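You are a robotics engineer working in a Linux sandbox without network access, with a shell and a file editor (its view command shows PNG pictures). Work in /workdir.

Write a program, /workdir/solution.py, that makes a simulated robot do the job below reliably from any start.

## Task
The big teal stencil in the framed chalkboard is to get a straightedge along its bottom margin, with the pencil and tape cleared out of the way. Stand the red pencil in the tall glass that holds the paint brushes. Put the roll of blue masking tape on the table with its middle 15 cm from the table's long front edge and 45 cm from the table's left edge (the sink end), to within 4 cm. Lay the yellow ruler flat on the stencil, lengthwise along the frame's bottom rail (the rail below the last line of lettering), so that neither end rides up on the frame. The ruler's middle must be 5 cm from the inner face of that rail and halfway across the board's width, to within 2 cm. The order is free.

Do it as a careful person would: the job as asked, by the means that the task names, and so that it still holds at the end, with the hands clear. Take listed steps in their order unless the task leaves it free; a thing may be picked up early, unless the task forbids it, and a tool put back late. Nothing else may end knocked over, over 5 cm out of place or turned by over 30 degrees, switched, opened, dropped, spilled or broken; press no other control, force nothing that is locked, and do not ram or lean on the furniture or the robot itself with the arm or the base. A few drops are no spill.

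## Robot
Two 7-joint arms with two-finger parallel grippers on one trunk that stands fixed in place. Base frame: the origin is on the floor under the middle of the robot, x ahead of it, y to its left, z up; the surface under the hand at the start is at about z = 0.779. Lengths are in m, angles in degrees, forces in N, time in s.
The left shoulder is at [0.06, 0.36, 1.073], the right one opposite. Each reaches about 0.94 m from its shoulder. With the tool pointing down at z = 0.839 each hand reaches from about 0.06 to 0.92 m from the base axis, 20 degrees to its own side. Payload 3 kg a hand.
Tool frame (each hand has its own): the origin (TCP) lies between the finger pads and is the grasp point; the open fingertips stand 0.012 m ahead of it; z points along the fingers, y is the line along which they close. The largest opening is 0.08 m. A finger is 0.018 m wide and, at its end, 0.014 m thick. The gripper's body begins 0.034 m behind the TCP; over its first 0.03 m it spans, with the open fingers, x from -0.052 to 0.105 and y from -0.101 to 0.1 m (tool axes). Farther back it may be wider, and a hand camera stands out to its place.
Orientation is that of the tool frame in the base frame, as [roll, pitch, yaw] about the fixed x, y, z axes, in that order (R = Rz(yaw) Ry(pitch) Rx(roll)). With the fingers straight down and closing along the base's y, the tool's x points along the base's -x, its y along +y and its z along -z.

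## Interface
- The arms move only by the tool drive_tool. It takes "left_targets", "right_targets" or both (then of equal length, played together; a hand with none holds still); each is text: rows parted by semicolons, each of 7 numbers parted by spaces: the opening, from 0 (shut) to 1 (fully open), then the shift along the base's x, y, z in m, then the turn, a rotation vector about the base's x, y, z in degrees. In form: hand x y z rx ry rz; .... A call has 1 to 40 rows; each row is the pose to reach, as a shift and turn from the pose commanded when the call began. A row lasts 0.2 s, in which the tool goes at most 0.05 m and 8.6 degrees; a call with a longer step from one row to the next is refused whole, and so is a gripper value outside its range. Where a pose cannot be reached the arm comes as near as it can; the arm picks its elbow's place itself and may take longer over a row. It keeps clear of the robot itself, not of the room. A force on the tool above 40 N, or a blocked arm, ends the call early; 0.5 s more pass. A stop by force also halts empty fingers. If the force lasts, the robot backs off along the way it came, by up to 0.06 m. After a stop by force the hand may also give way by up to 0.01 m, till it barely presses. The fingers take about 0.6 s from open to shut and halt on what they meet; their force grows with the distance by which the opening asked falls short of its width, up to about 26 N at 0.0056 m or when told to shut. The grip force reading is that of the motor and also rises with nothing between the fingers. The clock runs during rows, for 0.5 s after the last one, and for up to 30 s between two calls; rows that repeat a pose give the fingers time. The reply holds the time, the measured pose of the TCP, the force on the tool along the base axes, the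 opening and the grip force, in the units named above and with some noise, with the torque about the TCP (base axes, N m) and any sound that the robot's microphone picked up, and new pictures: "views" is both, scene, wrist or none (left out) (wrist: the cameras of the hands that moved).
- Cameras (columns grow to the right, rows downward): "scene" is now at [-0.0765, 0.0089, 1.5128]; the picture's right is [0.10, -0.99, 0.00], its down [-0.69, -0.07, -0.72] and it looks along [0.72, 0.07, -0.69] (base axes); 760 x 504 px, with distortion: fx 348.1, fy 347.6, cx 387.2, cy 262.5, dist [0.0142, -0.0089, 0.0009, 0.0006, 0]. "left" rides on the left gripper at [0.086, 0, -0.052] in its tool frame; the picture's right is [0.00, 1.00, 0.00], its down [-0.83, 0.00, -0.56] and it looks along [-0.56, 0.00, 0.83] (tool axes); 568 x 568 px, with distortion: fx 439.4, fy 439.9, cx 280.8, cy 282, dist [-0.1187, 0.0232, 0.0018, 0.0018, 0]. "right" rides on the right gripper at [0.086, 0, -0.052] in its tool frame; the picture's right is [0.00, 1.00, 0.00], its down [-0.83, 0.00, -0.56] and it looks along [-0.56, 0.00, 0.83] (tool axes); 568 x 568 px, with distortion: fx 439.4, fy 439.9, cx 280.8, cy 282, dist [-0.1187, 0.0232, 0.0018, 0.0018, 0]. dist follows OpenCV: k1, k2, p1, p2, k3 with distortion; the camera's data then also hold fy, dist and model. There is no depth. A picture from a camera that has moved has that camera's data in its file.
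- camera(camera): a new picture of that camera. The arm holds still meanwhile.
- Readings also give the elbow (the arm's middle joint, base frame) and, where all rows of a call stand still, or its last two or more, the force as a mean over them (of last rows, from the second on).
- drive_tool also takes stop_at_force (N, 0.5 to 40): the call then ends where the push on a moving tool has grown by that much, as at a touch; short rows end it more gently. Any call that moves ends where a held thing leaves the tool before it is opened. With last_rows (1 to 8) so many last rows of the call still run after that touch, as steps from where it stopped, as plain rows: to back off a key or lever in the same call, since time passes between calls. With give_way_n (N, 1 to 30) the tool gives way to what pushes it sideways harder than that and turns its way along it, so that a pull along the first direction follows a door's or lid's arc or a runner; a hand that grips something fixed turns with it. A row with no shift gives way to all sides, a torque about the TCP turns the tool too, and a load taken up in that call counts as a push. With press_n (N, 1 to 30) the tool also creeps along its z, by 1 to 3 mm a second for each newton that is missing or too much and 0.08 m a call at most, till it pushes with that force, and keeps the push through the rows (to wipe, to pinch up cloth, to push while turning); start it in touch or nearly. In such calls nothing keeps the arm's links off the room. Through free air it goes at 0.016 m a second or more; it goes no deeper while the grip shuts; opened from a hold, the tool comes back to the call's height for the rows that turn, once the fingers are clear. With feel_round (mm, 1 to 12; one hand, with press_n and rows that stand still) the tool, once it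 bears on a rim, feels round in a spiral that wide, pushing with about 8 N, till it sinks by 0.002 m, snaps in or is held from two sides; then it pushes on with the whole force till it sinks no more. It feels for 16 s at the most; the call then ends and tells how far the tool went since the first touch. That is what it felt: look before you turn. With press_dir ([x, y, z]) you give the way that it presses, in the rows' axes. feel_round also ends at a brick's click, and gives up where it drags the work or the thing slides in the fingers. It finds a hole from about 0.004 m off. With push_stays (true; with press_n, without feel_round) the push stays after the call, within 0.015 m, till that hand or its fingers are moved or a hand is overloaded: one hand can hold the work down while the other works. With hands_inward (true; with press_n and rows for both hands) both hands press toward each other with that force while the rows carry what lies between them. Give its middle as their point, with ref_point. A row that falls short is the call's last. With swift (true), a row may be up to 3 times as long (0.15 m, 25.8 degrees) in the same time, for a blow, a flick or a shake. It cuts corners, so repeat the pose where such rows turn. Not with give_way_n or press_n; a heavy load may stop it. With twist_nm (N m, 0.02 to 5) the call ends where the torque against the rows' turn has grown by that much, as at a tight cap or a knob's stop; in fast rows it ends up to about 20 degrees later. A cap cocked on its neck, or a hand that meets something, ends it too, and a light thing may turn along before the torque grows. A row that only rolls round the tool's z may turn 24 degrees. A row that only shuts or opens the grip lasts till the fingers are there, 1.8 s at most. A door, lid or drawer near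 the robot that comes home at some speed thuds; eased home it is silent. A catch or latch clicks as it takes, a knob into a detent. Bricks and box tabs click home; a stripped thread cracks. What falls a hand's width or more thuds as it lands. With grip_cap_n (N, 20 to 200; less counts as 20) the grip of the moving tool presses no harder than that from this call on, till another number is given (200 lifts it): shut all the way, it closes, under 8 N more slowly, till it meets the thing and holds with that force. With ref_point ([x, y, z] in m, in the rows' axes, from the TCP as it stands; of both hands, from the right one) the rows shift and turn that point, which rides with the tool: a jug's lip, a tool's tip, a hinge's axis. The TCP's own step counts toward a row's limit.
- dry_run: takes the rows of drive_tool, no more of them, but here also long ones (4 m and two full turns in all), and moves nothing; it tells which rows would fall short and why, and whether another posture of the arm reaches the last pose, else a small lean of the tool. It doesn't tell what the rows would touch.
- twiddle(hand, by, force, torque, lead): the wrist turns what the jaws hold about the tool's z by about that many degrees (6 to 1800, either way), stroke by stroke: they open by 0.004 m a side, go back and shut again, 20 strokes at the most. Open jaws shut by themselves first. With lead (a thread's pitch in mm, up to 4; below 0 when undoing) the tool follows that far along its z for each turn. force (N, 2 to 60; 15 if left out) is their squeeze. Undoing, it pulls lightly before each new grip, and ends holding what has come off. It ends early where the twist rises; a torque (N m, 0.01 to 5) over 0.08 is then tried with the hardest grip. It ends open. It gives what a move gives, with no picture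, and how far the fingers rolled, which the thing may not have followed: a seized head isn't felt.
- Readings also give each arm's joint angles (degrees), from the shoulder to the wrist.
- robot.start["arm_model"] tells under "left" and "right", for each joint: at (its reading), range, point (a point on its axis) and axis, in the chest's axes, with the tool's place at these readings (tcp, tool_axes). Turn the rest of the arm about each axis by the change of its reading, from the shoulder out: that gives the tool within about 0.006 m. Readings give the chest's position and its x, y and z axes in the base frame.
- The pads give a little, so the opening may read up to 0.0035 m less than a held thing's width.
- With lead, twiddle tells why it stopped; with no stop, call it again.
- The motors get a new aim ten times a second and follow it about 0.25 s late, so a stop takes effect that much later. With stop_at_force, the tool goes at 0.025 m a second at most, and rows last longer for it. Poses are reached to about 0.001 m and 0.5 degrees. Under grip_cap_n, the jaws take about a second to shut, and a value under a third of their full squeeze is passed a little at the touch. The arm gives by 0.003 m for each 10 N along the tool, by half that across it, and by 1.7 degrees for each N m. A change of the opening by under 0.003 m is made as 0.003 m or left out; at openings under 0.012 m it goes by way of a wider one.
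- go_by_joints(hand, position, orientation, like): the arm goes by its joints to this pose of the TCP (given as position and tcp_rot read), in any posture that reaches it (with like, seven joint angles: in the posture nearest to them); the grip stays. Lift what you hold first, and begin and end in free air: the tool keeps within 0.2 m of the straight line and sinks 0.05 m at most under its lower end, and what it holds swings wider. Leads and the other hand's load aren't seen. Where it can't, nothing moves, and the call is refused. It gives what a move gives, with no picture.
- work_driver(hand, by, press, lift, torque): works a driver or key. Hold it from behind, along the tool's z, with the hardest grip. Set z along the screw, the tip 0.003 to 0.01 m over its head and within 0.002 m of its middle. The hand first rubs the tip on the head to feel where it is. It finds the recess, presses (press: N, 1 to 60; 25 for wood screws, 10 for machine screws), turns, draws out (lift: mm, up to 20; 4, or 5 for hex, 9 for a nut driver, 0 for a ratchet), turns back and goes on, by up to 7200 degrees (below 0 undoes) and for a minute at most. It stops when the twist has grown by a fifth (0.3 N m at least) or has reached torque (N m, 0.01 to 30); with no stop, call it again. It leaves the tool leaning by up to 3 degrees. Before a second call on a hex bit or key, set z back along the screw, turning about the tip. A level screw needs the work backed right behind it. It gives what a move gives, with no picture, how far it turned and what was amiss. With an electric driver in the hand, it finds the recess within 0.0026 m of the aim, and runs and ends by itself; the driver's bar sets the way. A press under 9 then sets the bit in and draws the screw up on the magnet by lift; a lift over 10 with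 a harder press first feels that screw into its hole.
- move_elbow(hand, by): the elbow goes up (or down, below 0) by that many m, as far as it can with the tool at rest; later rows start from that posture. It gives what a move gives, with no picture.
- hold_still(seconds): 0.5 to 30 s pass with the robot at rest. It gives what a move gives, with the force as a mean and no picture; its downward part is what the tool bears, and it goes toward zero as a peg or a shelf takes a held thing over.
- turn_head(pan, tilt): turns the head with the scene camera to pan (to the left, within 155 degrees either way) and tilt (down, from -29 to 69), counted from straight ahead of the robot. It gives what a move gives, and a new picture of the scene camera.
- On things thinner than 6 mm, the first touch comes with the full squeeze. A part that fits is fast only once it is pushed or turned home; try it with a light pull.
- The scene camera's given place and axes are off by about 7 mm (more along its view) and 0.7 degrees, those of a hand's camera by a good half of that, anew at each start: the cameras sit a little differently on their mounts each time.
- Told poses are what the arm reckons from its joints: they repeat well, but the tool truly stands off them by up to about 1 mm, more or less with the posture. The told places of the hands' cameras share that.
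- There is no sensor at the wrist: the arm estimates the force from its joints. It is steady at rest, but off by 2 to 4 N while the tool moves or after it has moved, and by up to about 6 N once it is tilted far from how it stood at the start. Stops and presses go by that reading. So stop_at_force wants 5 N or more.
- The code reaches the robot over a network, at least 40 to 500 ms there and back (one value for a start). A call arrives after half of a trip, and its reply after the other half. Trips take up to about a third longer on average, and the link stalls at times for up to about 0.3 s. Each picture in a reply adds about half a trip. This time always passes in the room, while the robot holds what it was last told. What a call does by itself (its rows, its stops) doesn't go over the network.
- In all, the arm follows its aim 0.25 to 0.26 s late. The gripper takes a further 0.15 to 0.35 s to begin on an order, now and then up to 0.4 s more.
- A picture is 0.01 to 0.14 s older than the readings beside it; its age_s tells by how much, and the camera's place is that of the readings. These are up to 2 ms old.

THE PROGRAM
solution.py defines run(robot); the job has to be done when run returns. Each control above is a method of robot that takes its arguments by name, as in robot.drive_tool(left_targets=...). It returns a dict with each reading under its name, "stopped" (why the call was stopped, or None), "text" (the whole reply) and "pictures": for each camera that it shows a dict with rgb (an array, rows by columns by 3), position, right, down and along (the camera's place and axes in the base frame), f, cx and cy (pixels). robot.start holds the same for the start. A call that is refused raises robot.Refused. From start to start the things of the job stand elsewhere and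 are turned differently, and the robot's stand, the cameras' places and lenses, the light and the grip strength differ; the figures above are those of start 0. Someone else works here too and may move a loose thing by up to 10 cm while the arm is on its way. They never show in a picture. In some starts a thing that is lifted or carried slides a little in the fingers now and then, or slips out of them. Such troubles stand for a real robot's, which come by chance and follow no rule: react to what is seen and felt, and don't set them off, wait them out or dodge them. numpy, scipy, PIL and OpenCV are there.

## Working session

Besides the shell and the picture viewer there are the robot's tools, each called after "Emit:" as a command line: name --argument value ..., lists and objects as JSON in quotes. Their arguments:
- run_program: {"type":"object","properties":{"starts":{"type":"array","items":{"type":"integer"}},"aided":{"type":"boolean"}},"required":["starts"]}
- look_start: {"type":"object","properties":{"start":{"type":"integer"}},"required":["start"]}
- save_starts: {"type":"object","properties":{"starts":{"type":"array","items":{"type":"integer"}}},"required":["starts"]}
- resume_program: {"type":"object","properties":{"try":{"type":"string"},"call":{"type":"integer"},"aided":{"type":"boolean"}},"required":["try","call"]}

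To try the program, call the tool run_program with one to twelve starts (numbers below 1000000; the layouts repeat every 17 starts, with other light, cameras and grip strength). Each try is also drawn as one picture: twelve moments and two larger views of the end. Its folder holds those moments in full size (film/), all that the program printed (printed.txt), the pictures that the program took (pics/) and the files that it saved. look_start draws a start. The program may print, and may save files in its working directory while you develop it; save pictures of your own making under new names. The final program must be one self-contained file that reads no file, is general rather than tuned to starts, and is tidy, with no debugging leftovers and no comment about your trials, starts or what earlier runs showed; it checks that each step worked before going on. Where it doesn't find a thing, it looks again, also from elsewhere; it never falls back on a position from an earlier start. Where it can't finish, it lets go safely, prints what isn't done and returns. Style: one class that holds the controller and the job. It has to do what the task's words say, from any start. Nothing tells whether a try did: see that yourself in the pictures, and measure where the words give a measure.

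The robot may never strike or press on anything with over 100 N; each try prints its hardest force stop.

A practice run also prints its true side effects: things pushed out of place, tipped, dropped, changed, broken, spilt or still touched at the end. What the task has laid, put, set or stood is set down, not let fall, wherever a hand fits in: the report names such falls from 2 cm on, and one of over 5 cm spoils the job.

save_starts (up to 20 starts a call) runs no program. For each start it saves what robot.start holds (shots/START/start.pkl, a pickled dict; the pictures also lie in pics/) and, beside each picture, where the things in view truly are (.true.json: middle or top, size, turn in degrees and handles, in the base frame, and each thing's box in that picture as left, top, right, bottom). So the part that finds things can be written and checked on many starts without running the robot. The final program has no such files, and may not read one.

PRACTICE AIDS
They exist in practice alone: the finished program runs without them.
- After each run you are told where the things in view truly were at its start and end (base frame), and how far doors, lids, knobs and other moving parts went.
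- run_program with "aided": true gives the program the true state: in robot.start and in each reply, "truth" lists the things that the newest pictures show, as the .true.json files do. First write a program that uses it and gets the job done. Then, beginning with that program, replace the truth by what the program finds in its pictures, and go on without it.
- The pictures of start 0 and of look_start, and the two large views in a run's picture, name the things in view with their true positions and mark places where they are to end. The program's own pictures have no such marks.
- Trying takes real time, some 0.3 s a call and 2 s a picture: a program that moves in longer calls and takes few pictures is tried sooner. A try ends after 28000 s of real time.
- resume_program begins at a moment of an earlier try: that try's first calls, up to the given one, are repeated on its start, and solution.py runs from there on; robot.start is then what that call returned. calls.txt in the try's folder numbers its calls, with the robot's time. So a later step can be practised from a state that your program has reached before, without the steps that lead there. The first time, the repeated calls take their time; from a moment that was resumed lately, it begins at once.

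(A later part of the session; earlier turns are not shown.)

View /workdir/dev/m8.png

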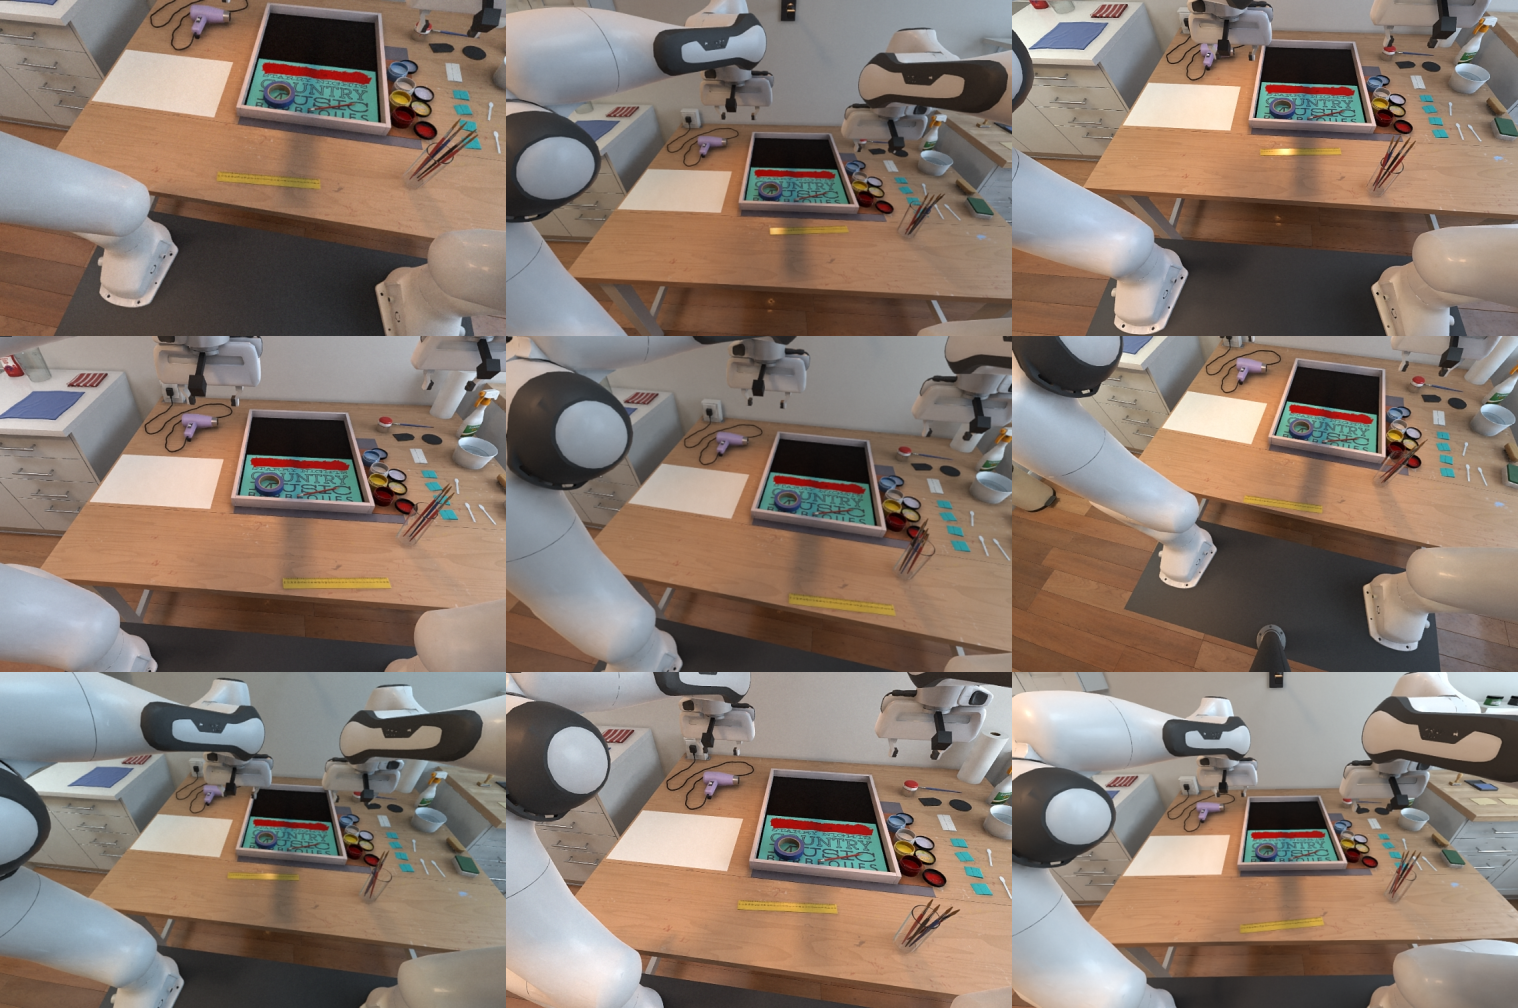

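```bash
cd /workdir; cat > dev/base.py <<'E'
import pickle, numpy as np, cv2
from scipy.spatial.transform import Rotation as Rot
DOWN = np.diag([-1., 1., -1.])
def rz(d): return Rot.from_euler('z', d, degrees=True).as_matrix()
def ry(d): return Rot.from_euler('y', d, degrees=True).as_matrix()
def rx(d): return Rot.from_euler('x', d, degrees=True).as_matrix()
class B:
    def __init__(s, robot):
        s.r = robot; s.st = robot.start; s.grip = {'left': 1., 'right': 1.}; s.shots = {}; s.truth = {}
        s.note(robot.start)
    def note(s, rep):
        if 'left_position' in rep: s.st = rep
        for t in rep.get('truth', []) or []:
            s.truth[t['name']] = t
        return rep
    def pose(s, h):
        return np.array(s.st[h + '_position']), Rot.from_euler('xyz', s.st[h + '_tcp_rot'], degrees=True).as_matrix()
    def move(s, h, p=None, R=None, g=None, step=0.04, turn=7., hold=0, **kw):
        p0, R0 = s.pose(h)
        d = np.zeros(3) if p is None else np.array(p) - p0
        rv = np.zeros(3) if R is None else Rot.from_matrix(R @ R0.T).as_rotvec(degrees=True)
        if g is not None: s.grip[h] = g
        n = max(1, int(np.ceil(max(np.linalg.norm(d) / step, np.linalg.norm(rv) / turn))))
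        ts = list(np.arange(1, n + 1) / n) + [1] * hold
        rows = ';'.join(' '.join(f'{v:.5f}' for v in [s.grip[h], *(d * t), *(rv * t)]) for t in ts)
        rep = s.note(s.r.drive_tool(**{h + '_targets': rows}, **kw))
        p1, R1 = s.pose(h)
        print(h, 'move', np.round(p1, 4), 'err', np.round(p1 - p0 - d, 4), 'stopped', rep['stopped'], 'F', rep[h + '_contact_force'], 'w', rep[h + '_grip_width'], rep[h + '_finger_force'], rep[h + '_joint angles'])
        return rep
    def shot(s, cam, name):
        rep = s.note(s.r.camera(camera=cam))
        p = dict(rep['pictures'][cam]); 
        if cam != 'scene': p['tcp'] = s.pose(cam)
        p['truth'] = rep.get('truth')
        s.shots[name] = p
        return p
    def save(s):
        pickle.dump(s.shots, open('shots.pkl', 'wb'))
E
cat dev/base.py > solution.py; cat >> solution.py <<'E'
def run(robot):
    b = B(robot)
    print(robot.start['truth'].__class__, [m for m in dir(robot) if not m.startswith('_')])
    G = np.array(b.truth['tall glass']['centre'])
    rep = robot.camera(camera='right'); print(rep['text']); print(rep.keys())
    for k, (yaw, pitch, h) in enumerate([(0, 20, 1.2), (60, 20, 1.2), (-60, 20, 1.2), (0, 34, 1.17), (0, 0, 1.15)]):
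        R = rz(yaw) @ ry(pitch) @ DOWN
        along = R @ np.array([-.56, 0, .83])
        tgt = np.array([G[0], G[1], 0.9])
        cam = tgt + along * (h - 0.9) / along[2]
        b.move('right', cam - R @ np.array([.086, 0, -.052]), R)
        b.shot('right', f'glass{k}')
    P = np.array(b.truth['pencil']['centre'])
    b.move('right', [0.5, -0.3, 1.15], DOWN)
    b.move('left', [0.4, 0.5, 1.15], DOWN)
    for k, (yaw, h) in enumerate([(0, 1.1), (-70, 1.05), (-70, 0.95)]):
        R = rz(yaw) @ DOWN
        along = R @ np.array([-.56, 0, .83])
        cam = P + along * (h - P[2]) / along[2]
        b.move('right', cam - R @ np.array([.086, 0, -.052]), R)
        b.shot('right', f'pencil{k}')
    b.move('right', [0.6, -0.2, 1.15], DOWN)
    b.move('right', [0.4, -0.55, 1.2], DOWN)
    for k, (tgt, yaw, pitch, h) in enumerate([([.38, .65, .779], 0, 25, 1.25), ([.75, .07, .8], 0, 0, 1.05), ([.7, -.05, .8], 0, 15, 1.25), ([.435, -.083, .78], 0, 10, 1.1)]):
        R = rz(yaw) @ ry(pitch) @ DOWN
        along = R @ np.array([-.56, 0, .83])
        cam = tgt + along * (h - tgt[2]) / along[2]
        b.move('left', cam - R @ np.array([.086, 0, -.052]), R)
        b.shot('left', f'left{k}')
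    rep = robot.dry_run(left_targets='1 0 0 0 0 -90 0; 1 0.9 0 0 0 0 0')
    print(rep)
    b.save()
E
```

```text
(no output)
```

Emit:
run_program --starts '[0]' --aided true

```text
start 0: the program ran to its end; ended at 43 s after 30 calls; force stops 0; side effects: none; picture: runs/002_start0/film.png
truly, at the start (base frame, m): pencil middle [0.731, -0.12, 0.792], turned -70.0 degrees; tall glass middle [0.413, -0.467, 0.854], turned -14.0 degrees; masking tape middle [0.75, 0.07, 0.801], turned -90.0 degrees; wooden table leaf top [0.46, -0.08, 0.779], turned -90.0 degrees; ruler middle [0.435, -0.083, 0.78], turned -85.0 degrees; screen transfer middle [0.803, -0.05, 0.789], its own corners [[0.656, 0.179, 0.789], [0.656, -0.278, 0.789], [0.95, -0.278, 0.789], [0.95, 0.179, 0.789]], 99% lying open; art brush middle [0.43, -0.454, 0.905], turned 36.0 degrees; art brush middle [0.415, -0.445, 0.905], turned 84.0 degrees; art brush middle [0.434, -0.466, 0.905], turned 4.0 degrees; art brush middle [0.403, -0.45, 0.903], turned 81.0 degrees
truly, at the end (base frame, m): pencil middle [0.731, -0.12, 0.792], turned -70.0 degrees; tall glass middle [0.413, -0.467, 0.854], turned -14.0 degrees; masking tape middle [0.75, 0.07, 0.801], turned -90.0 degrees; wooden table leaf top [0.46, -0.08, 0.779], turned -90.0 degrees; ruler middle [0.435, -0.083, 0.78], turned -85.0 degrees; screen transfer middle [0.803, -0.05, 0.789], its own corners [[0.656, 0.179, 0.789], [0.656, -0.278, 0.789], [0.95, -0.278, 0.789], [0.95, 0.179, 0.789]], 99% lying open; art brush middle [0.434, -0.466, 0.905], turned 4.0 degrees; art brush middle [0.43, -0.454, 0.905], turned 36.0 degrees; art brush middle [0.415, -0.445, 0.905], turned 84.0 degrees; art brush middle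 [0.403, -0.45, 0.903], turned 81.0 degrees
 [0.361  0.6507 1.1662] err [-0.0003  0.0007 -0.0003] stopped None F [2.1, -1.1, 3.5] w 0.0799 0.0 [-7.4, -14.2, -26.0, 116.6, -19.0, 98.1, -30.8]
left move [0.6675 0.0695 0.998 ] err [ 0.0002 -0.0005  0.    ] stopped None F [1.7, 0.0, -0.2] w 0.0799 0.1 [23.6, 25.7, 2.5, 93.7, -1.7, 60.8, 27.0]
left move [ 0.6131 -0.0494  1.1776] err [-0.0015  0.0006  0.0001] stopped None F [0.9, -0.6, 0.0] w 0.0799 0.1 [29.8, 48.2, 11.3, 28.4, 1.1, 115.2, 38.7]
left move [ 0.3697 -0.0829  1.0338] err [ 0.0016  0.0001 -0.0001] stopped None F [0.8, -0.5, -0.3] w 0.0799 0.1 [34.3, 4.6, 18.7, 117.7, 7.2, 64.5, 49.5]
{'stopped': None, 'text': 'left hand would fall short: row 2 (row 2: the arm is stretched; short by 0.441 m and 44.0 degrees; no clear posture reaches the last pose from here)', 'left hand would fall short': 'row 2 (row 2: the arm is stretched; short by 0.441 m and 44.0 degrees; no clear posture reaches the last pose from here)', 'truth': [{'name': 'pencil', 'centre': [0.731, -0.12, 0.792], 'size': [0.172, 0.008, 0.008], 'yaw': -70.0, 'tilt': 13, 'foot_top_z': [0.788, 0.797]}, {'name': 'tall glass', 'centre': [0.413, -0.467, 0.854], 'size': [0.064, 0.062, 0.15], 'yaw': -14.0, 'tilt': 0, 'foot_top_z': [0.779, 0.929]}, {'name': 'masking tape', 'centre': [0.75, 0.07, 0.801], 'size': [0.112, 0.112, 0.025], 'yaw': -90.0, 'tilt': 0, 'foot_top_z': [0.789, 0.814]}, {'name': 'wooden table leaf', 'top': [0.46, -0.08, 0.779], 'size': [1.56, 0.27], 'yaw': -90.0}, {'name': 'ruler', 'centre': [0.435, -0.083, 0.78], 'size': [0.312, 0.034, 0.003], 'yaw': -85.0, 'tilt': 0, 'foot_top_z': [0.779, 0.782]}, {'name': 'screen transfer', 'centre': [0.803, -0.05, 0.789], 'corners': [[0.95, -0.278, 0.789], [0.95, 0.179, 0.789], [0.656, 0.179, 0.789], [0.656, -0.278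, 0.789]], 'top_z': 0.789, 'own_corners': [[0.656, 0.179, 0.789], [0.656, -0.278, 0.789], [0.95, -0.278, 0.789], [0.95, 0.179, 0.789]], 'lies_open': 0.99}, {'name': 'art brush', 'centre': [0.434, -0.466, 0.905], 'size': [0.225, 0.009, 0.01], 'yaw': 4.0, 'tilt': 84, 'foot_top_z': [0.793, 1.018]}, {'name': 'art brush', 'centre': [0.43, -0.454, 0.905], 'size': [0.225, 0.009, 0.01], 'yaw': 36.0, 'tilt': 87, 'foot_top_z': [0.793, 1.018]}, {'name': 'art brush', 'centre': [0.415, -0.445, 0.905], 'size': [0.225, 0.009, 0.01], 'yaw': 84.0, 'tilt': 90, 'foot_top_z': [0.793, 1.018]}, {'name': 'art brush', 'centre': [0.403, -0.45, 0.903], 'size': [0.225, 0.009, 0.01], 'yaw': 81.0, 'tilt': 95, 'foot_top_z': [0.792, 1.015]}], 'pictures': {}}
```

```bash
cd /workdir; ls runs runs/002_start0 runs/002_start0/pics | head -70; cut -c1-260 runs/002_start0/printed.txt | head -50; cat runs/002_start0/calls.txt | cut -c1-150 | head -8
cat > dev/mont.py <<'E'
import sys, pickle, numpy as np, cv2
def mont(ims, out, cols=3, size=None):
    if size: ims=[cv2.resize(i,size,interpolation=cv2.INTER_AREA) for i in ims]
    ims=list(ims)
    while len(ims)%cols: ims.append(np.zeros_like(ims[0]))
    cv2.imwrite(out,np.vstack([np.hstack(ims[k:k+cols]) for k in range(0,len(ims),cols)])[:,:,::-1])
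E
python3 - <<'E'
import sys; sys.path.insert(0,'dev')
from mont import *
S=pickle.load(open('runs/002_start0/shots.pkl','rb'))
mont([S[f'glass{k}']['rgb'] for k in range(5)]+[S['pencil2']['rgb']],'dev/a.png')
mont([S[f'left{k}']['rgb'] for k in range(4)]+[S['pencil0']['rgb'],S['pencil1']['rgb']],'dev/b.png')
E
```

```text
runs:
002_start0

runs/002_start0:
calls.txt
film
film.png
pics
printed.txt
shots.pkl
solution.py

runs/002_start0/pics:
000_left.json
000_left.png
000_right.json
000_right.png
000_scene.json
000_scene.png
001_right.json
001_right.png
003_right.json
003_right.png
005_right.json
005_right.png
008_right.json
008_right.png
010_right.json
010_right.png
012_right.json
012_right.png
018_right.json
018_right.png
020_right.json
020_right.png
022_right.json
022_right.png
028_left.json
028_left.png
031_left.json
031_left.png
033_left.json
033_left.png
036_left.json
036_left.png
<class 'list'> ['Refused', 'start']
taken
dict_keys(['stopped', 'text', 'taken', 'truth', 'pictures'])
right move [ 0.401  -0.4674  1.1213] err [-0.0002 -0.0004 -0.0004] stopped None F [0.8, 0.6, 0.0] w 0.0799 0.1 [-7.4, -23.1, -6.4, 132.5, -6.7, 90.0, -11.6]
right move [ 0.4077 -0.4769  1.1219] err [0.0006 0.0003 0.0002] stopped None F [1.5, 0.7, -2.0] w 0.0799 0.0 [1.7, -30.8, -9.1, 140.7, -23.6, 79.2, -59.5]
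right move [ 0.4062 -0.457   1.1216] err [-0.0009 -0.0002 -0.0001] stopped None F [2.5, -0.6, -0.6] w 0.0799 0.0 [-16.5, -25.4, -5.0, 135.3, 10.3, 85.8, 37.1]
right move [ 0.4556 -0.4671  1.0791] err [ 0.0004 -0.0001  0.0003] stopped None F [-0.1, -2.5, 1.1] w 0.0799 0.0 [-8.0, -2.6, -3.8, 118.5, -6.4, 97.6, -10.5]
right move [ 0.3304 -0.4671  1.0977] err [ 0.0001 -0.0001 -0.0003] stopped None F [3.2, 0.6, -3.3] w 0.0799 0.1 [-11.4, -50.6, -8.5, 157.2, -7.1, 73.0, -15.0]
right move [ 0.4996 -0.2991  1.1506] err [-0.0004  0.0009  0.0006] stopped None F [1.0, -0.2, -1.1] w 0.0799 0.0 [-1.2, -20.8, 8.0, 128.5, 2.9, 72.4, 5.3]
left move [0.3999 0.5002 1.1498] err [-0.0001  0.0002 -0.0002] stopped None F [2.8, -0.7, -1.3] w 0.0799 0.0 [-2.3, -36.5, -16.4, 140.1, -9.7, 75.4, -13.2]
right move [ 0.6093 -0.1217  1.0496] err [ 0.0001 -0.0017  0.0016] stopped None F [-0.4, 0.3, -3.4] w 0.0799 0.1 [6.2, 10.3, 18.2, 109.2, -3.5, 61.2, 26.3]
right move [ 0.7005 -0.0365  0.9973] err [-0.0004  0.0007 -0.0007] stopped None F [1.0, -0.7, -2.0] w 0.0799 0.2 [20.6, 34.6, 8.4, 80.0, -5.6, 65.9, 99.8]
right move [ 0.7243 -0.1     0.8984] err [0.0003 0.0006 0.0004] stopped None F [0.8, -0.2, -3.3] w 0.0799 0.0 [16.1, 40.0, 6.6, 86.0, -5.0, 54.2, 94.1]
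right move [ 0.6003 -0.1997  1.1489] err [ 0.0003  0.0003 -0.0011] stopped None F [1.2, -0.5, -2.3] w 0.0799 0.0 [2.6, 0.3, 14.0, 106.7, 0.0, 72.9, 16.5]
right move [ 0.3994 -0.5499  1.1998] err [-0.0006  0.0001 -0.0002] stopped None F [0.1, 1.2, -2.0] w 0.0799 0.1 [-15.1, -31.5, -10.8, 130.0, -6.0, 81.1, -23.6]
left move [0.361  0.6507 1.1662] err [-0.0003  0.0007 -0.0003] stopped None F [2.1, -1.1, 3.5] w 0.0799 0.0 [-7.4, -14.2, -26.0, 116.6, -19.0, 98.1, -30.8]
left move [0.6675 0.0695 0.998 ] err [ 0.0002 -0.0005  0.    ] stopped None F [1.7, 0.0, -0.2] w 0.0799 0.1 [23.6, 25.7, 2.5, 93.7, -1.7, 60.8, 27.0]
left move [ 0.6131 -0.0494  1.1776] err [-0.0015  0.0006  0.0001] stopped None F [0.9, -0.6, 0.0] w 0.0799 0.1 [29.8, 48.2, 11.3, 28.4, 1.1, 115.2, 38.7]
left move [ 0.3697 -0.0829  1.0338] err [ 0.0016  0.0001 -0.0001] stopped None F [0.8, -0.5, -0.3] w 0.0799 0.1 [34.3, 4.6, 18.7, 117.7, 7.2, 64.5, 49.5]
{'stopped': None, 'text': 'left hand would fall short: row 2 (row 2: the arm is stretched; short by 0.441 m and 44.0 degrees; no clear posture reaches the last pose from here)', 'left hand would fall short': 'row 2 (row 2: the arm is stretched; short by 0.441 
1 0.1 s camera
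2 2.1 s drive_tool
3 2.2 s camera
4 4.6 s drive_tool
5 4.7 s camera
6 8.9 s drive_tool
7 9.0 s camera
8 11.4 s drive_tool
```

View /workdir/dev/a.png

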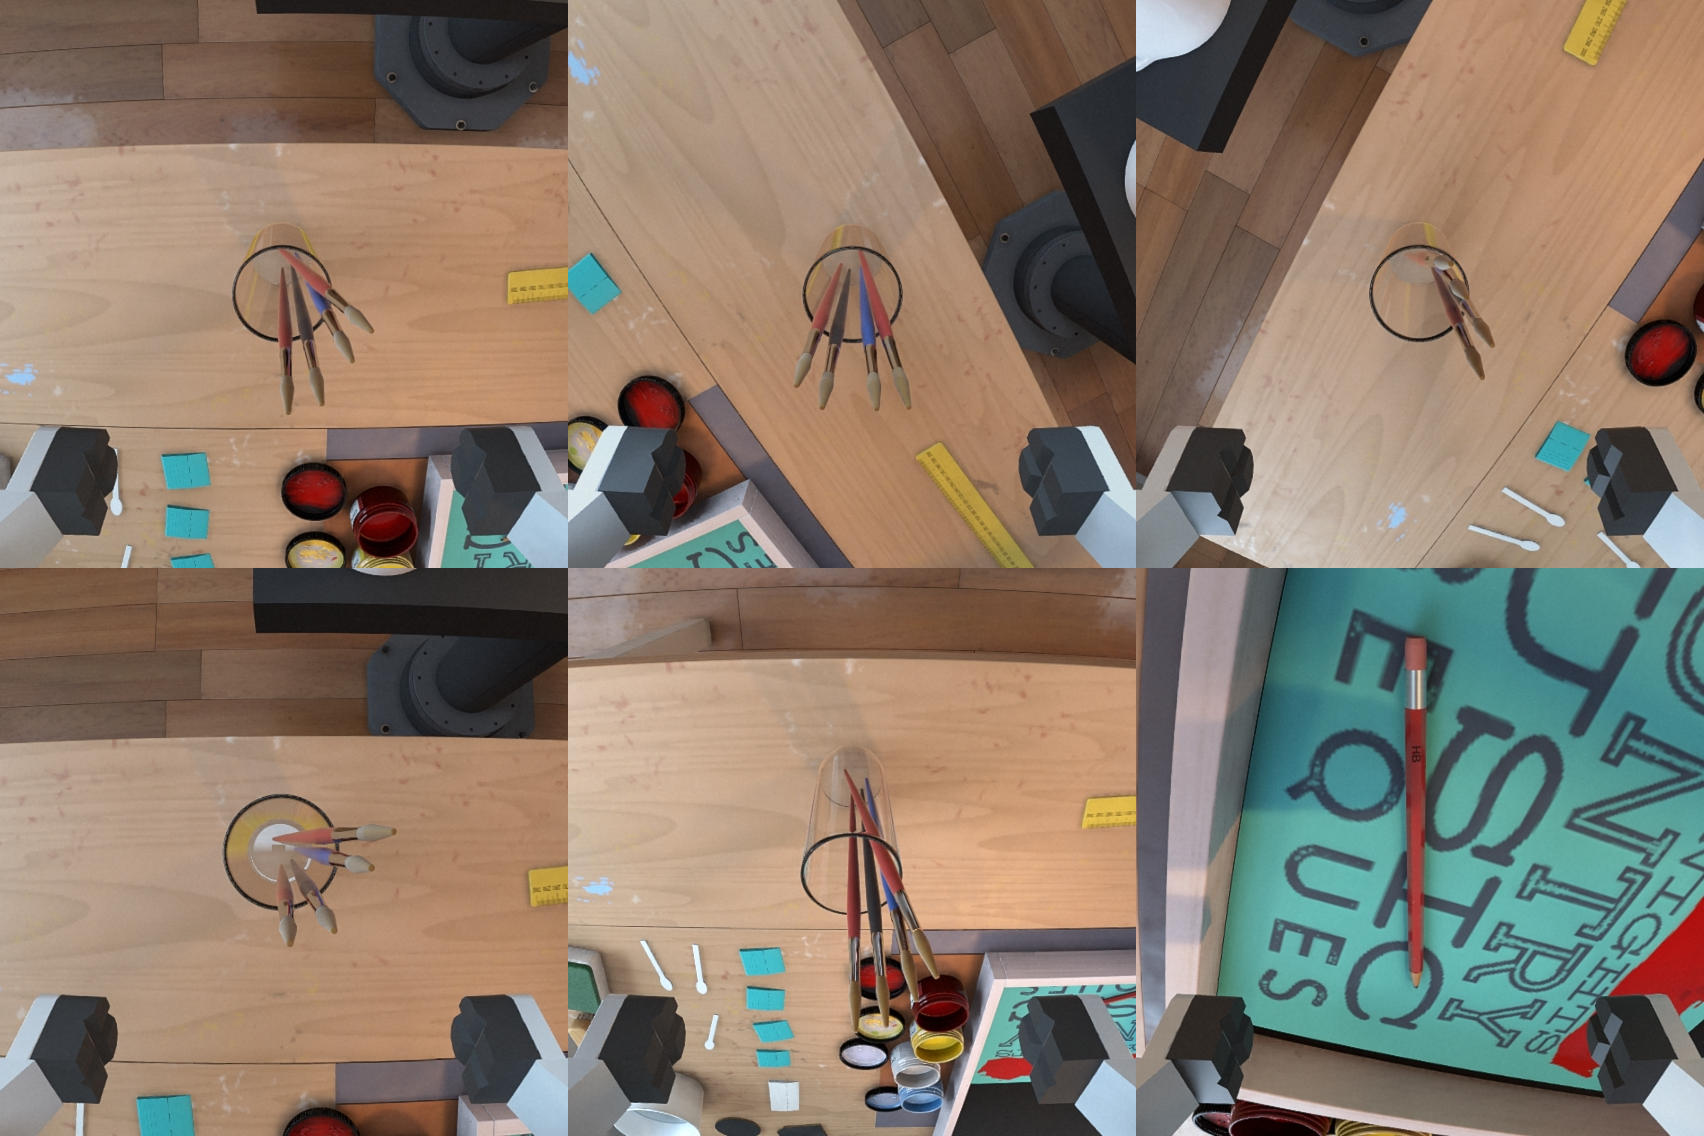

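View /workdir/dev/b.png

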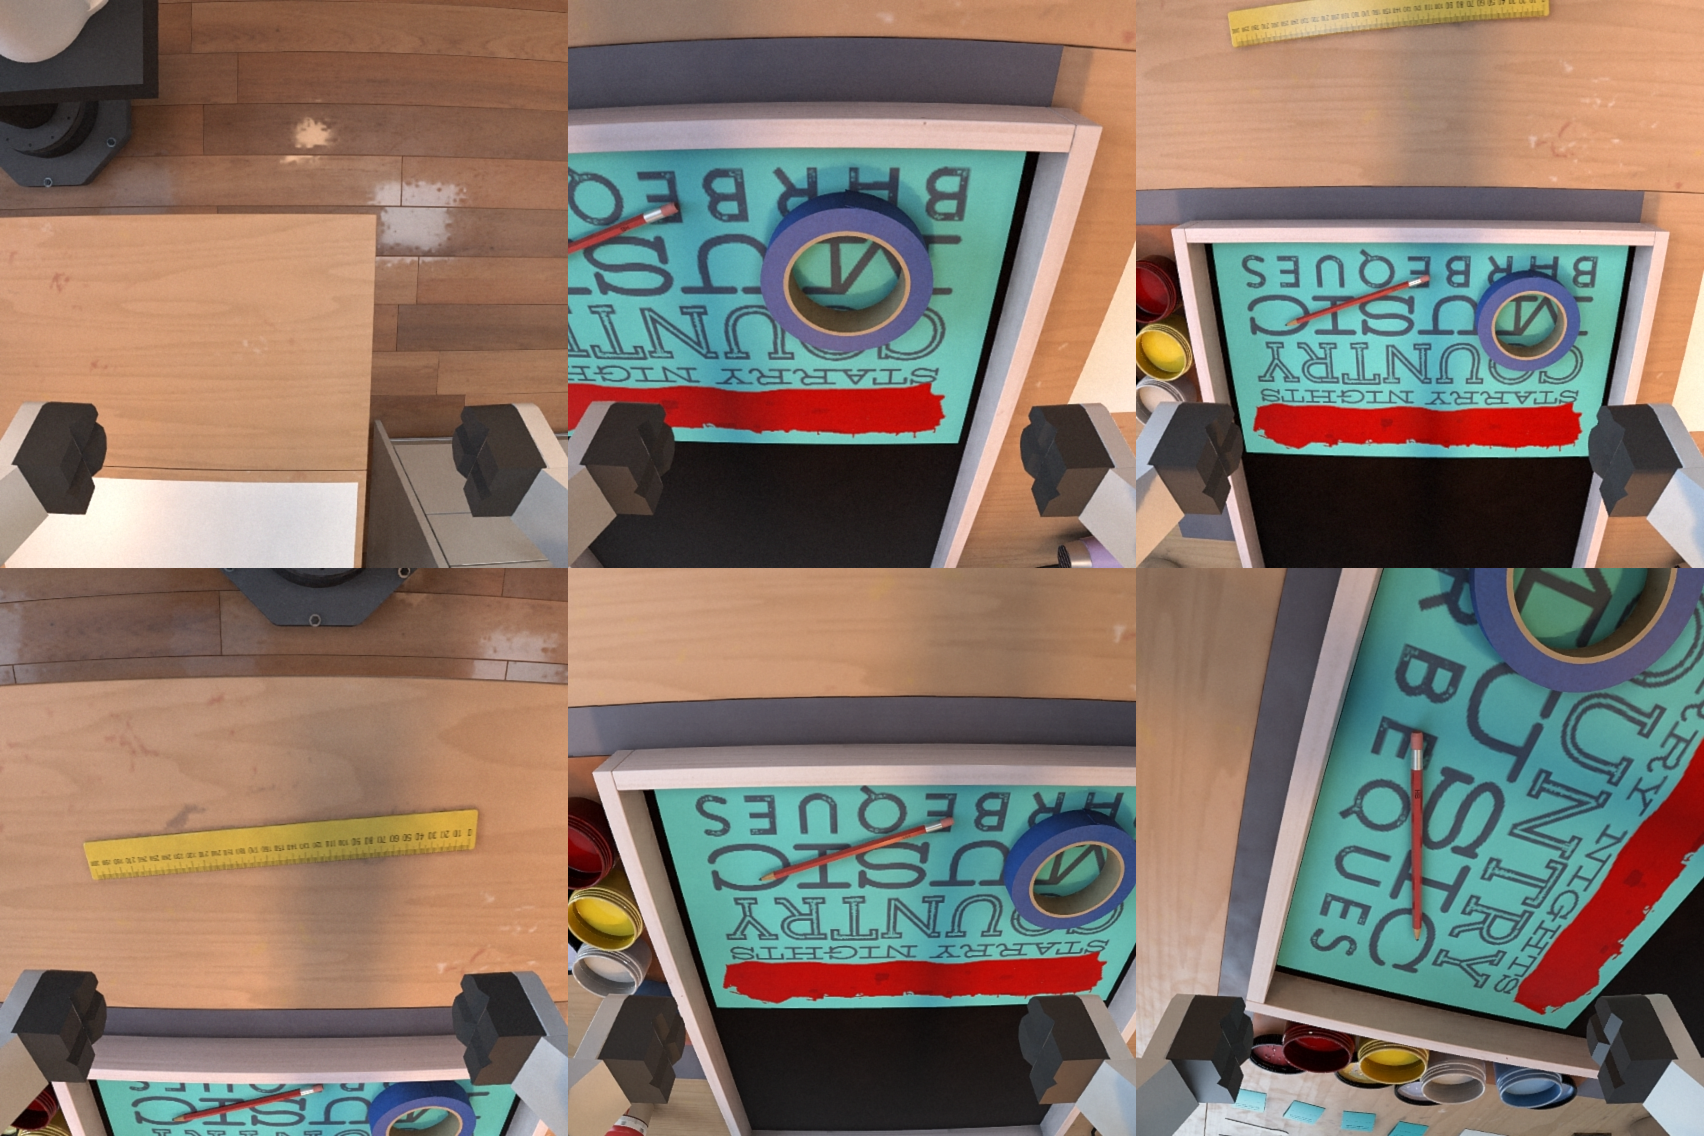

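```bash
cd /workdir; cat > dev/cam.py <<'E'
import numpy as np, cv2
def KD(p): return np.array([[p['f'],0,p['cx']],[0,p.get('fy',p['f']),p['cy']],[0,0,1.]]), np.array(p.get('dist',np.zeros(5)),float)
def axes(p): return np.array([p['right'],p['down'],p['along']],float)
def rays(p,uv):
    K,D=KD(p); n=cv2.undistortPointsIter(np.array(uv,float).reshape(-1,1,2),K,D,None,None,(3,30,1e-8)).reshape(-1,2)
    return np.c_[n,np.ones(len(n))]@axes(p)
def on(p,uv,z):
    r=rays(p,uv); o=np.array(p['position']); return o+r*((z-o[2])/r[:,2])[:,None]
def proj(p,X):
    K,D=KD(p); c=(np.array(X,float).reshape(-1,3)-p['position'])@axes(p).T
    return cv2.projectPoints(c,np.zeros(3),np.zeros(3),K,D)[0].reshape(-1,2)
def tri(obs):
    A=np.zeros((3,3)); b=np.zeros(3)
    for p,uv in obs:
        d=rays(p,[uv])[0]; d/=np.linalg.norm(d); M=np.eye(3)-np.outer(d,d); A+=M; b+=M@p['position']
    return np.linalg.solve(A,b)
E
python3 - <<'E'
import sys; sys.path.insert(0,'dev')
from cam import *; import pickle
np.set_printoptions(precision=4,suppress=True)
S=pickle.load(open('runs/002_start0/shots.pkl','rb'))
print('frame left outer top corner',tri([(S['left1'],(1102-568,127)),(S['left2'],(1669-1136,232))]))
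print('frame right outer top corner',tri([(S['pencil0'],(593-568,772-568)),(S['left2'],(1172-1136,228))]))
for z in (.82,.825,.83,.835):
    print(z,'inner top edge',on(S['left1'],[(850-568,147),(1040-568,151)],z)[:,:2].ravel(),on(S['left2'],[(1420-1136,242)],z)[:,:2].ravel())
print('stencil',on(S['left1'],[(1026-568,152),(958-568,443)],.789))
print('table corner',on(S['left0'],[(375,215)],.779))
for i,(a,b) in enumerate([((373,332),(906-568,408)),((353,361),(877-568,409)),((321,405),(822-568,409)),((287,413),(795-568,386))]):
    t=tri([(S['glass0'],a),(S['glass1'],b)]); print('brush top',t,t[:2]-[.413,-.467],np.linalg.norm(t[:2]-[.413,-.467]))
print('rim',on(S['glass3'],[(223,852-568),(337,852-568),(280,795-568),(280,909-568)],.929))
print('pencil',on(S['pencil2'],[(1416-1136,637-568),(1416-1136,669-568),(1416-1136,709-568),(1416-1136,970-568),(1416-1136,989-568)],.793))
print('tape',on(S['left1'],[(761-568,280),(783-568,283),(790-568,283),(904-568,283),(911-568,283),(933-568,280)],.814))
im=S['pencil2']['rgb']
cv2.imwrite('dev/a.png',np.hstack([cv2.resize(im[380:568,380:568],None,fx=3,fy=3),cv2.resize(S['glass3']['rgb'][200:388,200:388],None,fx=3,fy=3)])[:,:,::-1])
for k in ('glass3','left1'):
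    p=S[k]; P,R=p['tcp']; print(R.T@(p['position']-P), R.T@p['along'])
E
```

```text
frame left outer top corner [0.661  0.2647 0.7214]
frame right outer top corner [ 0.6297 -0.2868  0.8535]
0.82 inner top edge [0.6515 0.0705 0.6517 0.1739] [ 0.6526 -0.0498]
0.825 inner top edge [0.65   0.0704 0.6502 0.1716] [ 0.6514 -0.0498]
0.83 inner top edge [0.6484 0.0704 0.6486 0.1693] [ 0.6501 -0.0498]
0.835 inner top edge [0.6469 0.0703 0.6471 0.167 ] [ 0.6488 -0.0498]
stencil [[0.6621 0.1793 0.789 ]
 [0.9513 0.1796 0.789 ]]
table corner [[0.3079 0.7494 0.779 ]]
brush top [ 0.4067 -0.4269  1.017 ] [-0.0063  0.0401] 0.04062942601044659
brush top [ 0.4174 -0.4365  1.0235] [0.0044 0.0305] 0.030831126132164904
brush top [ 0.438  -0.45    1.0256] [0.025 0.017] 0.030261924131850432
brush top [ 0.4431 -0.465   1.024 ] [0.0301 0.002 ] 0.030148083155322504
rim [[ 0.4151 -0.4987  0.929 ]
 [ 0.4154 -0.4359  0.929 ]
 [ 0.3838 -0.4672  0.929 ]
 [ 0.4466 -0.4675  0.929 ]]
pencil [[ 0.7013 -0.0395  0.793 ]
 [ 0.705  -0.0494  0.793 ]
 [ 0.7098 -0.0626  0.793 ]
 [ 0.7574 -0.1932  0.793 ]
 [ 0.7628 -0.2082  0.793 ]]
tape [[0.7407 0.0131 0.814 ]
 [0.7431 0.0273 0.814 ]
 [0.7431 0.0319 0.814 ]
 [0.743  0.1065 0.814 ]
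 [0.743  0.1111 0.814 ]
 [0.7406 0.1254 0.814 ]]
[ 0.0864 -0.0004 -0.0521] [-0.5627 -0.0016  0.8267]
[ 0.0864 -0.0005 -0.0529] [-0.5624 -0.001   0.8268]
```

View /workdir/dev/a.png

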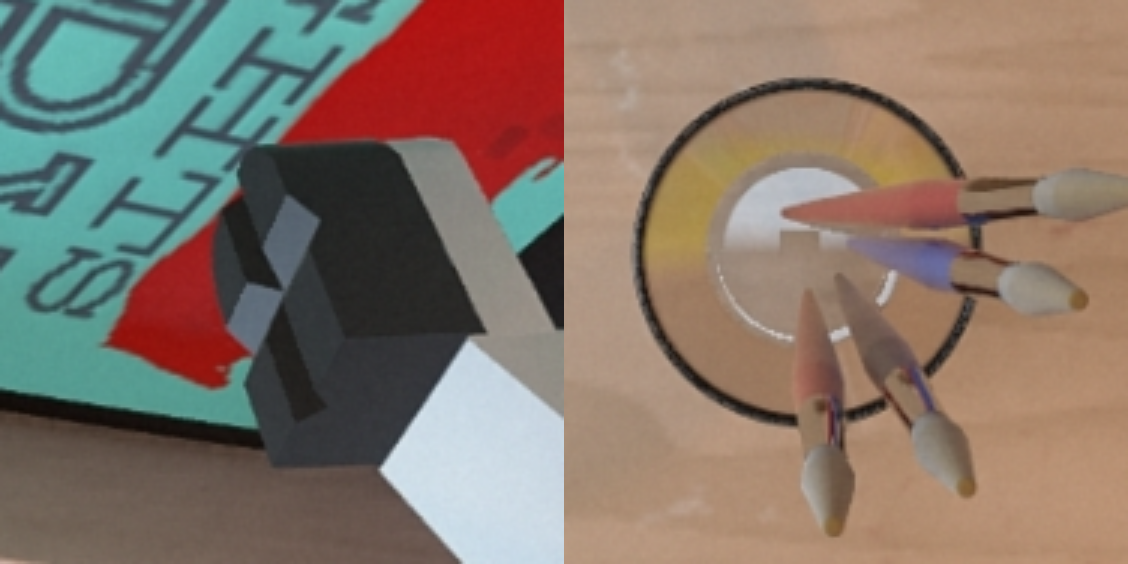

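```bash
cd /workdir; python3 - <<'E'
import sys; sys.path.insert(0,'dev')
from cam import *; import pickle
np.set_printoptions(precision=4,suppress=True)
S=pickle.load(open('runs/002_start0/shots.pkl','rb'))
st=pickle.load(open('shots/0/start.pkl','rb'))['pictures']
S['sr']=st['right'];S['sl']=st['left'];S['ss']=st['scene']
out=[]
for k,X in [('sr',(.64,-.3,.83)),('pencil0',(.64,-.3,.83)),('pencil1',(.64,-.3,.83)),('glass4',(.64,-.3,.83)),('sl',(.64,.2,.83)),('left1',(.64,.2,.83)),('left2',(.64,.2,.83)),('glass0',(.64,-.3,.83))]:
    p=S[k]; u,v=proj(p,X)[0].astype(int); im=cv2.copyMakeBorder(p['rgb'],60,60,60,60,0)[v+10:v+110,u+10:u+110]
    im=cv2.resize(im,None,fx=3.5,fy=3.5,interpolation=cv2.INTER_CUBIC); out.append(im); print(k,u-50,v-50)
cv2.imwrite('dev/a.png',np.vstack([np.hstack(out[:4]),np.hstack(out[4:])])[:,:,::-1])
E
```

```text
sr 250 165
pencil0 -24 154
pencil1 57 390
glass4 379 362
sl 263 86
left1 481 87
left2 481 185
glass0 394 429
```

View /workdir/dev/a.png

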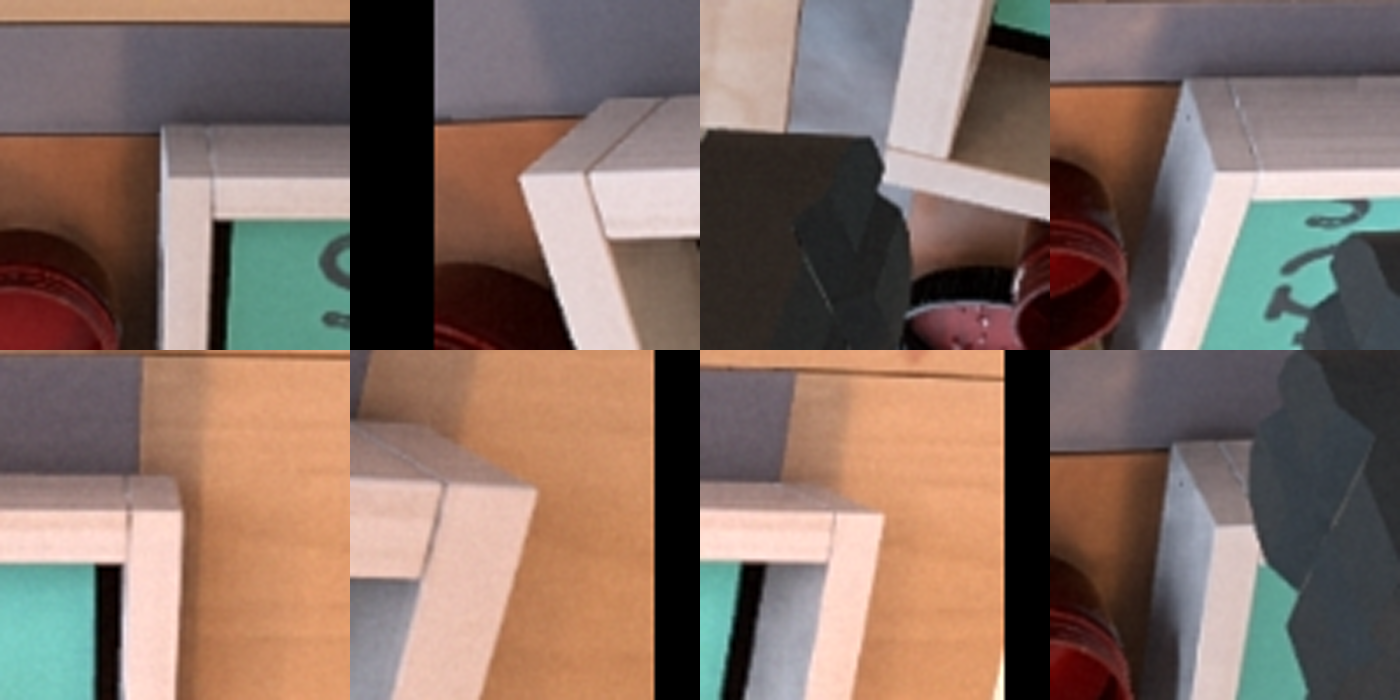

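```bash
cd /workdir; python3 - <<'E'
import sys; sys.path.insert(0,'dev')
from cam import *; import pickle
np.set_printoptions(precision=4,suppress=True)
S=pickle.load(open('runs/002_start0/shots.pkl','rb'))
st=pickle.load(open('shots/0/start.pkl','rb'))['pictures']
S['sr']=st['right'];S['sl']=st['left'];S['ss']=st['scene']
O={'sr':(250,165,0,0),'pencil0':(-24,154,350,0),'pencil1':(57,390,700,0),'glass4':(379,362,1050,0),'sl':(263,86,0,350),'left1':(481,87,350,350),'left2':(481,185,700,350),'glass0':(394,429,1050,350)}
def o(k,x,y): a=O[k]; return (S[k],(a[0]+(x-a[2]+.5)/3.5-.5,a[1]+(y-a[3]+.5)/3.5-.5))
print(tri([o('sr',166,178),o('pencil0',520,176),o('glass4',1215,172),o('glass0',1216,528)]))
print(tri([o('sr',214,220),o('pencil0',608,239),o('pencil1',948,159),o('glass4',1251,199)]))
print(tri([o('sl',182,510),o('left1',537,490),o('left2',883,515)]))
print(tri([o('sl',123,564),o('left1',421,578),o('left2',828,563)]))
E
```

```text
[ 0.641  -0.3032  0.8273]
[ 0.6551 -0.2881  0.8276]
[0.6357 0.2012 0.8278]
[0.6495 0.1851 0.831 ]
```

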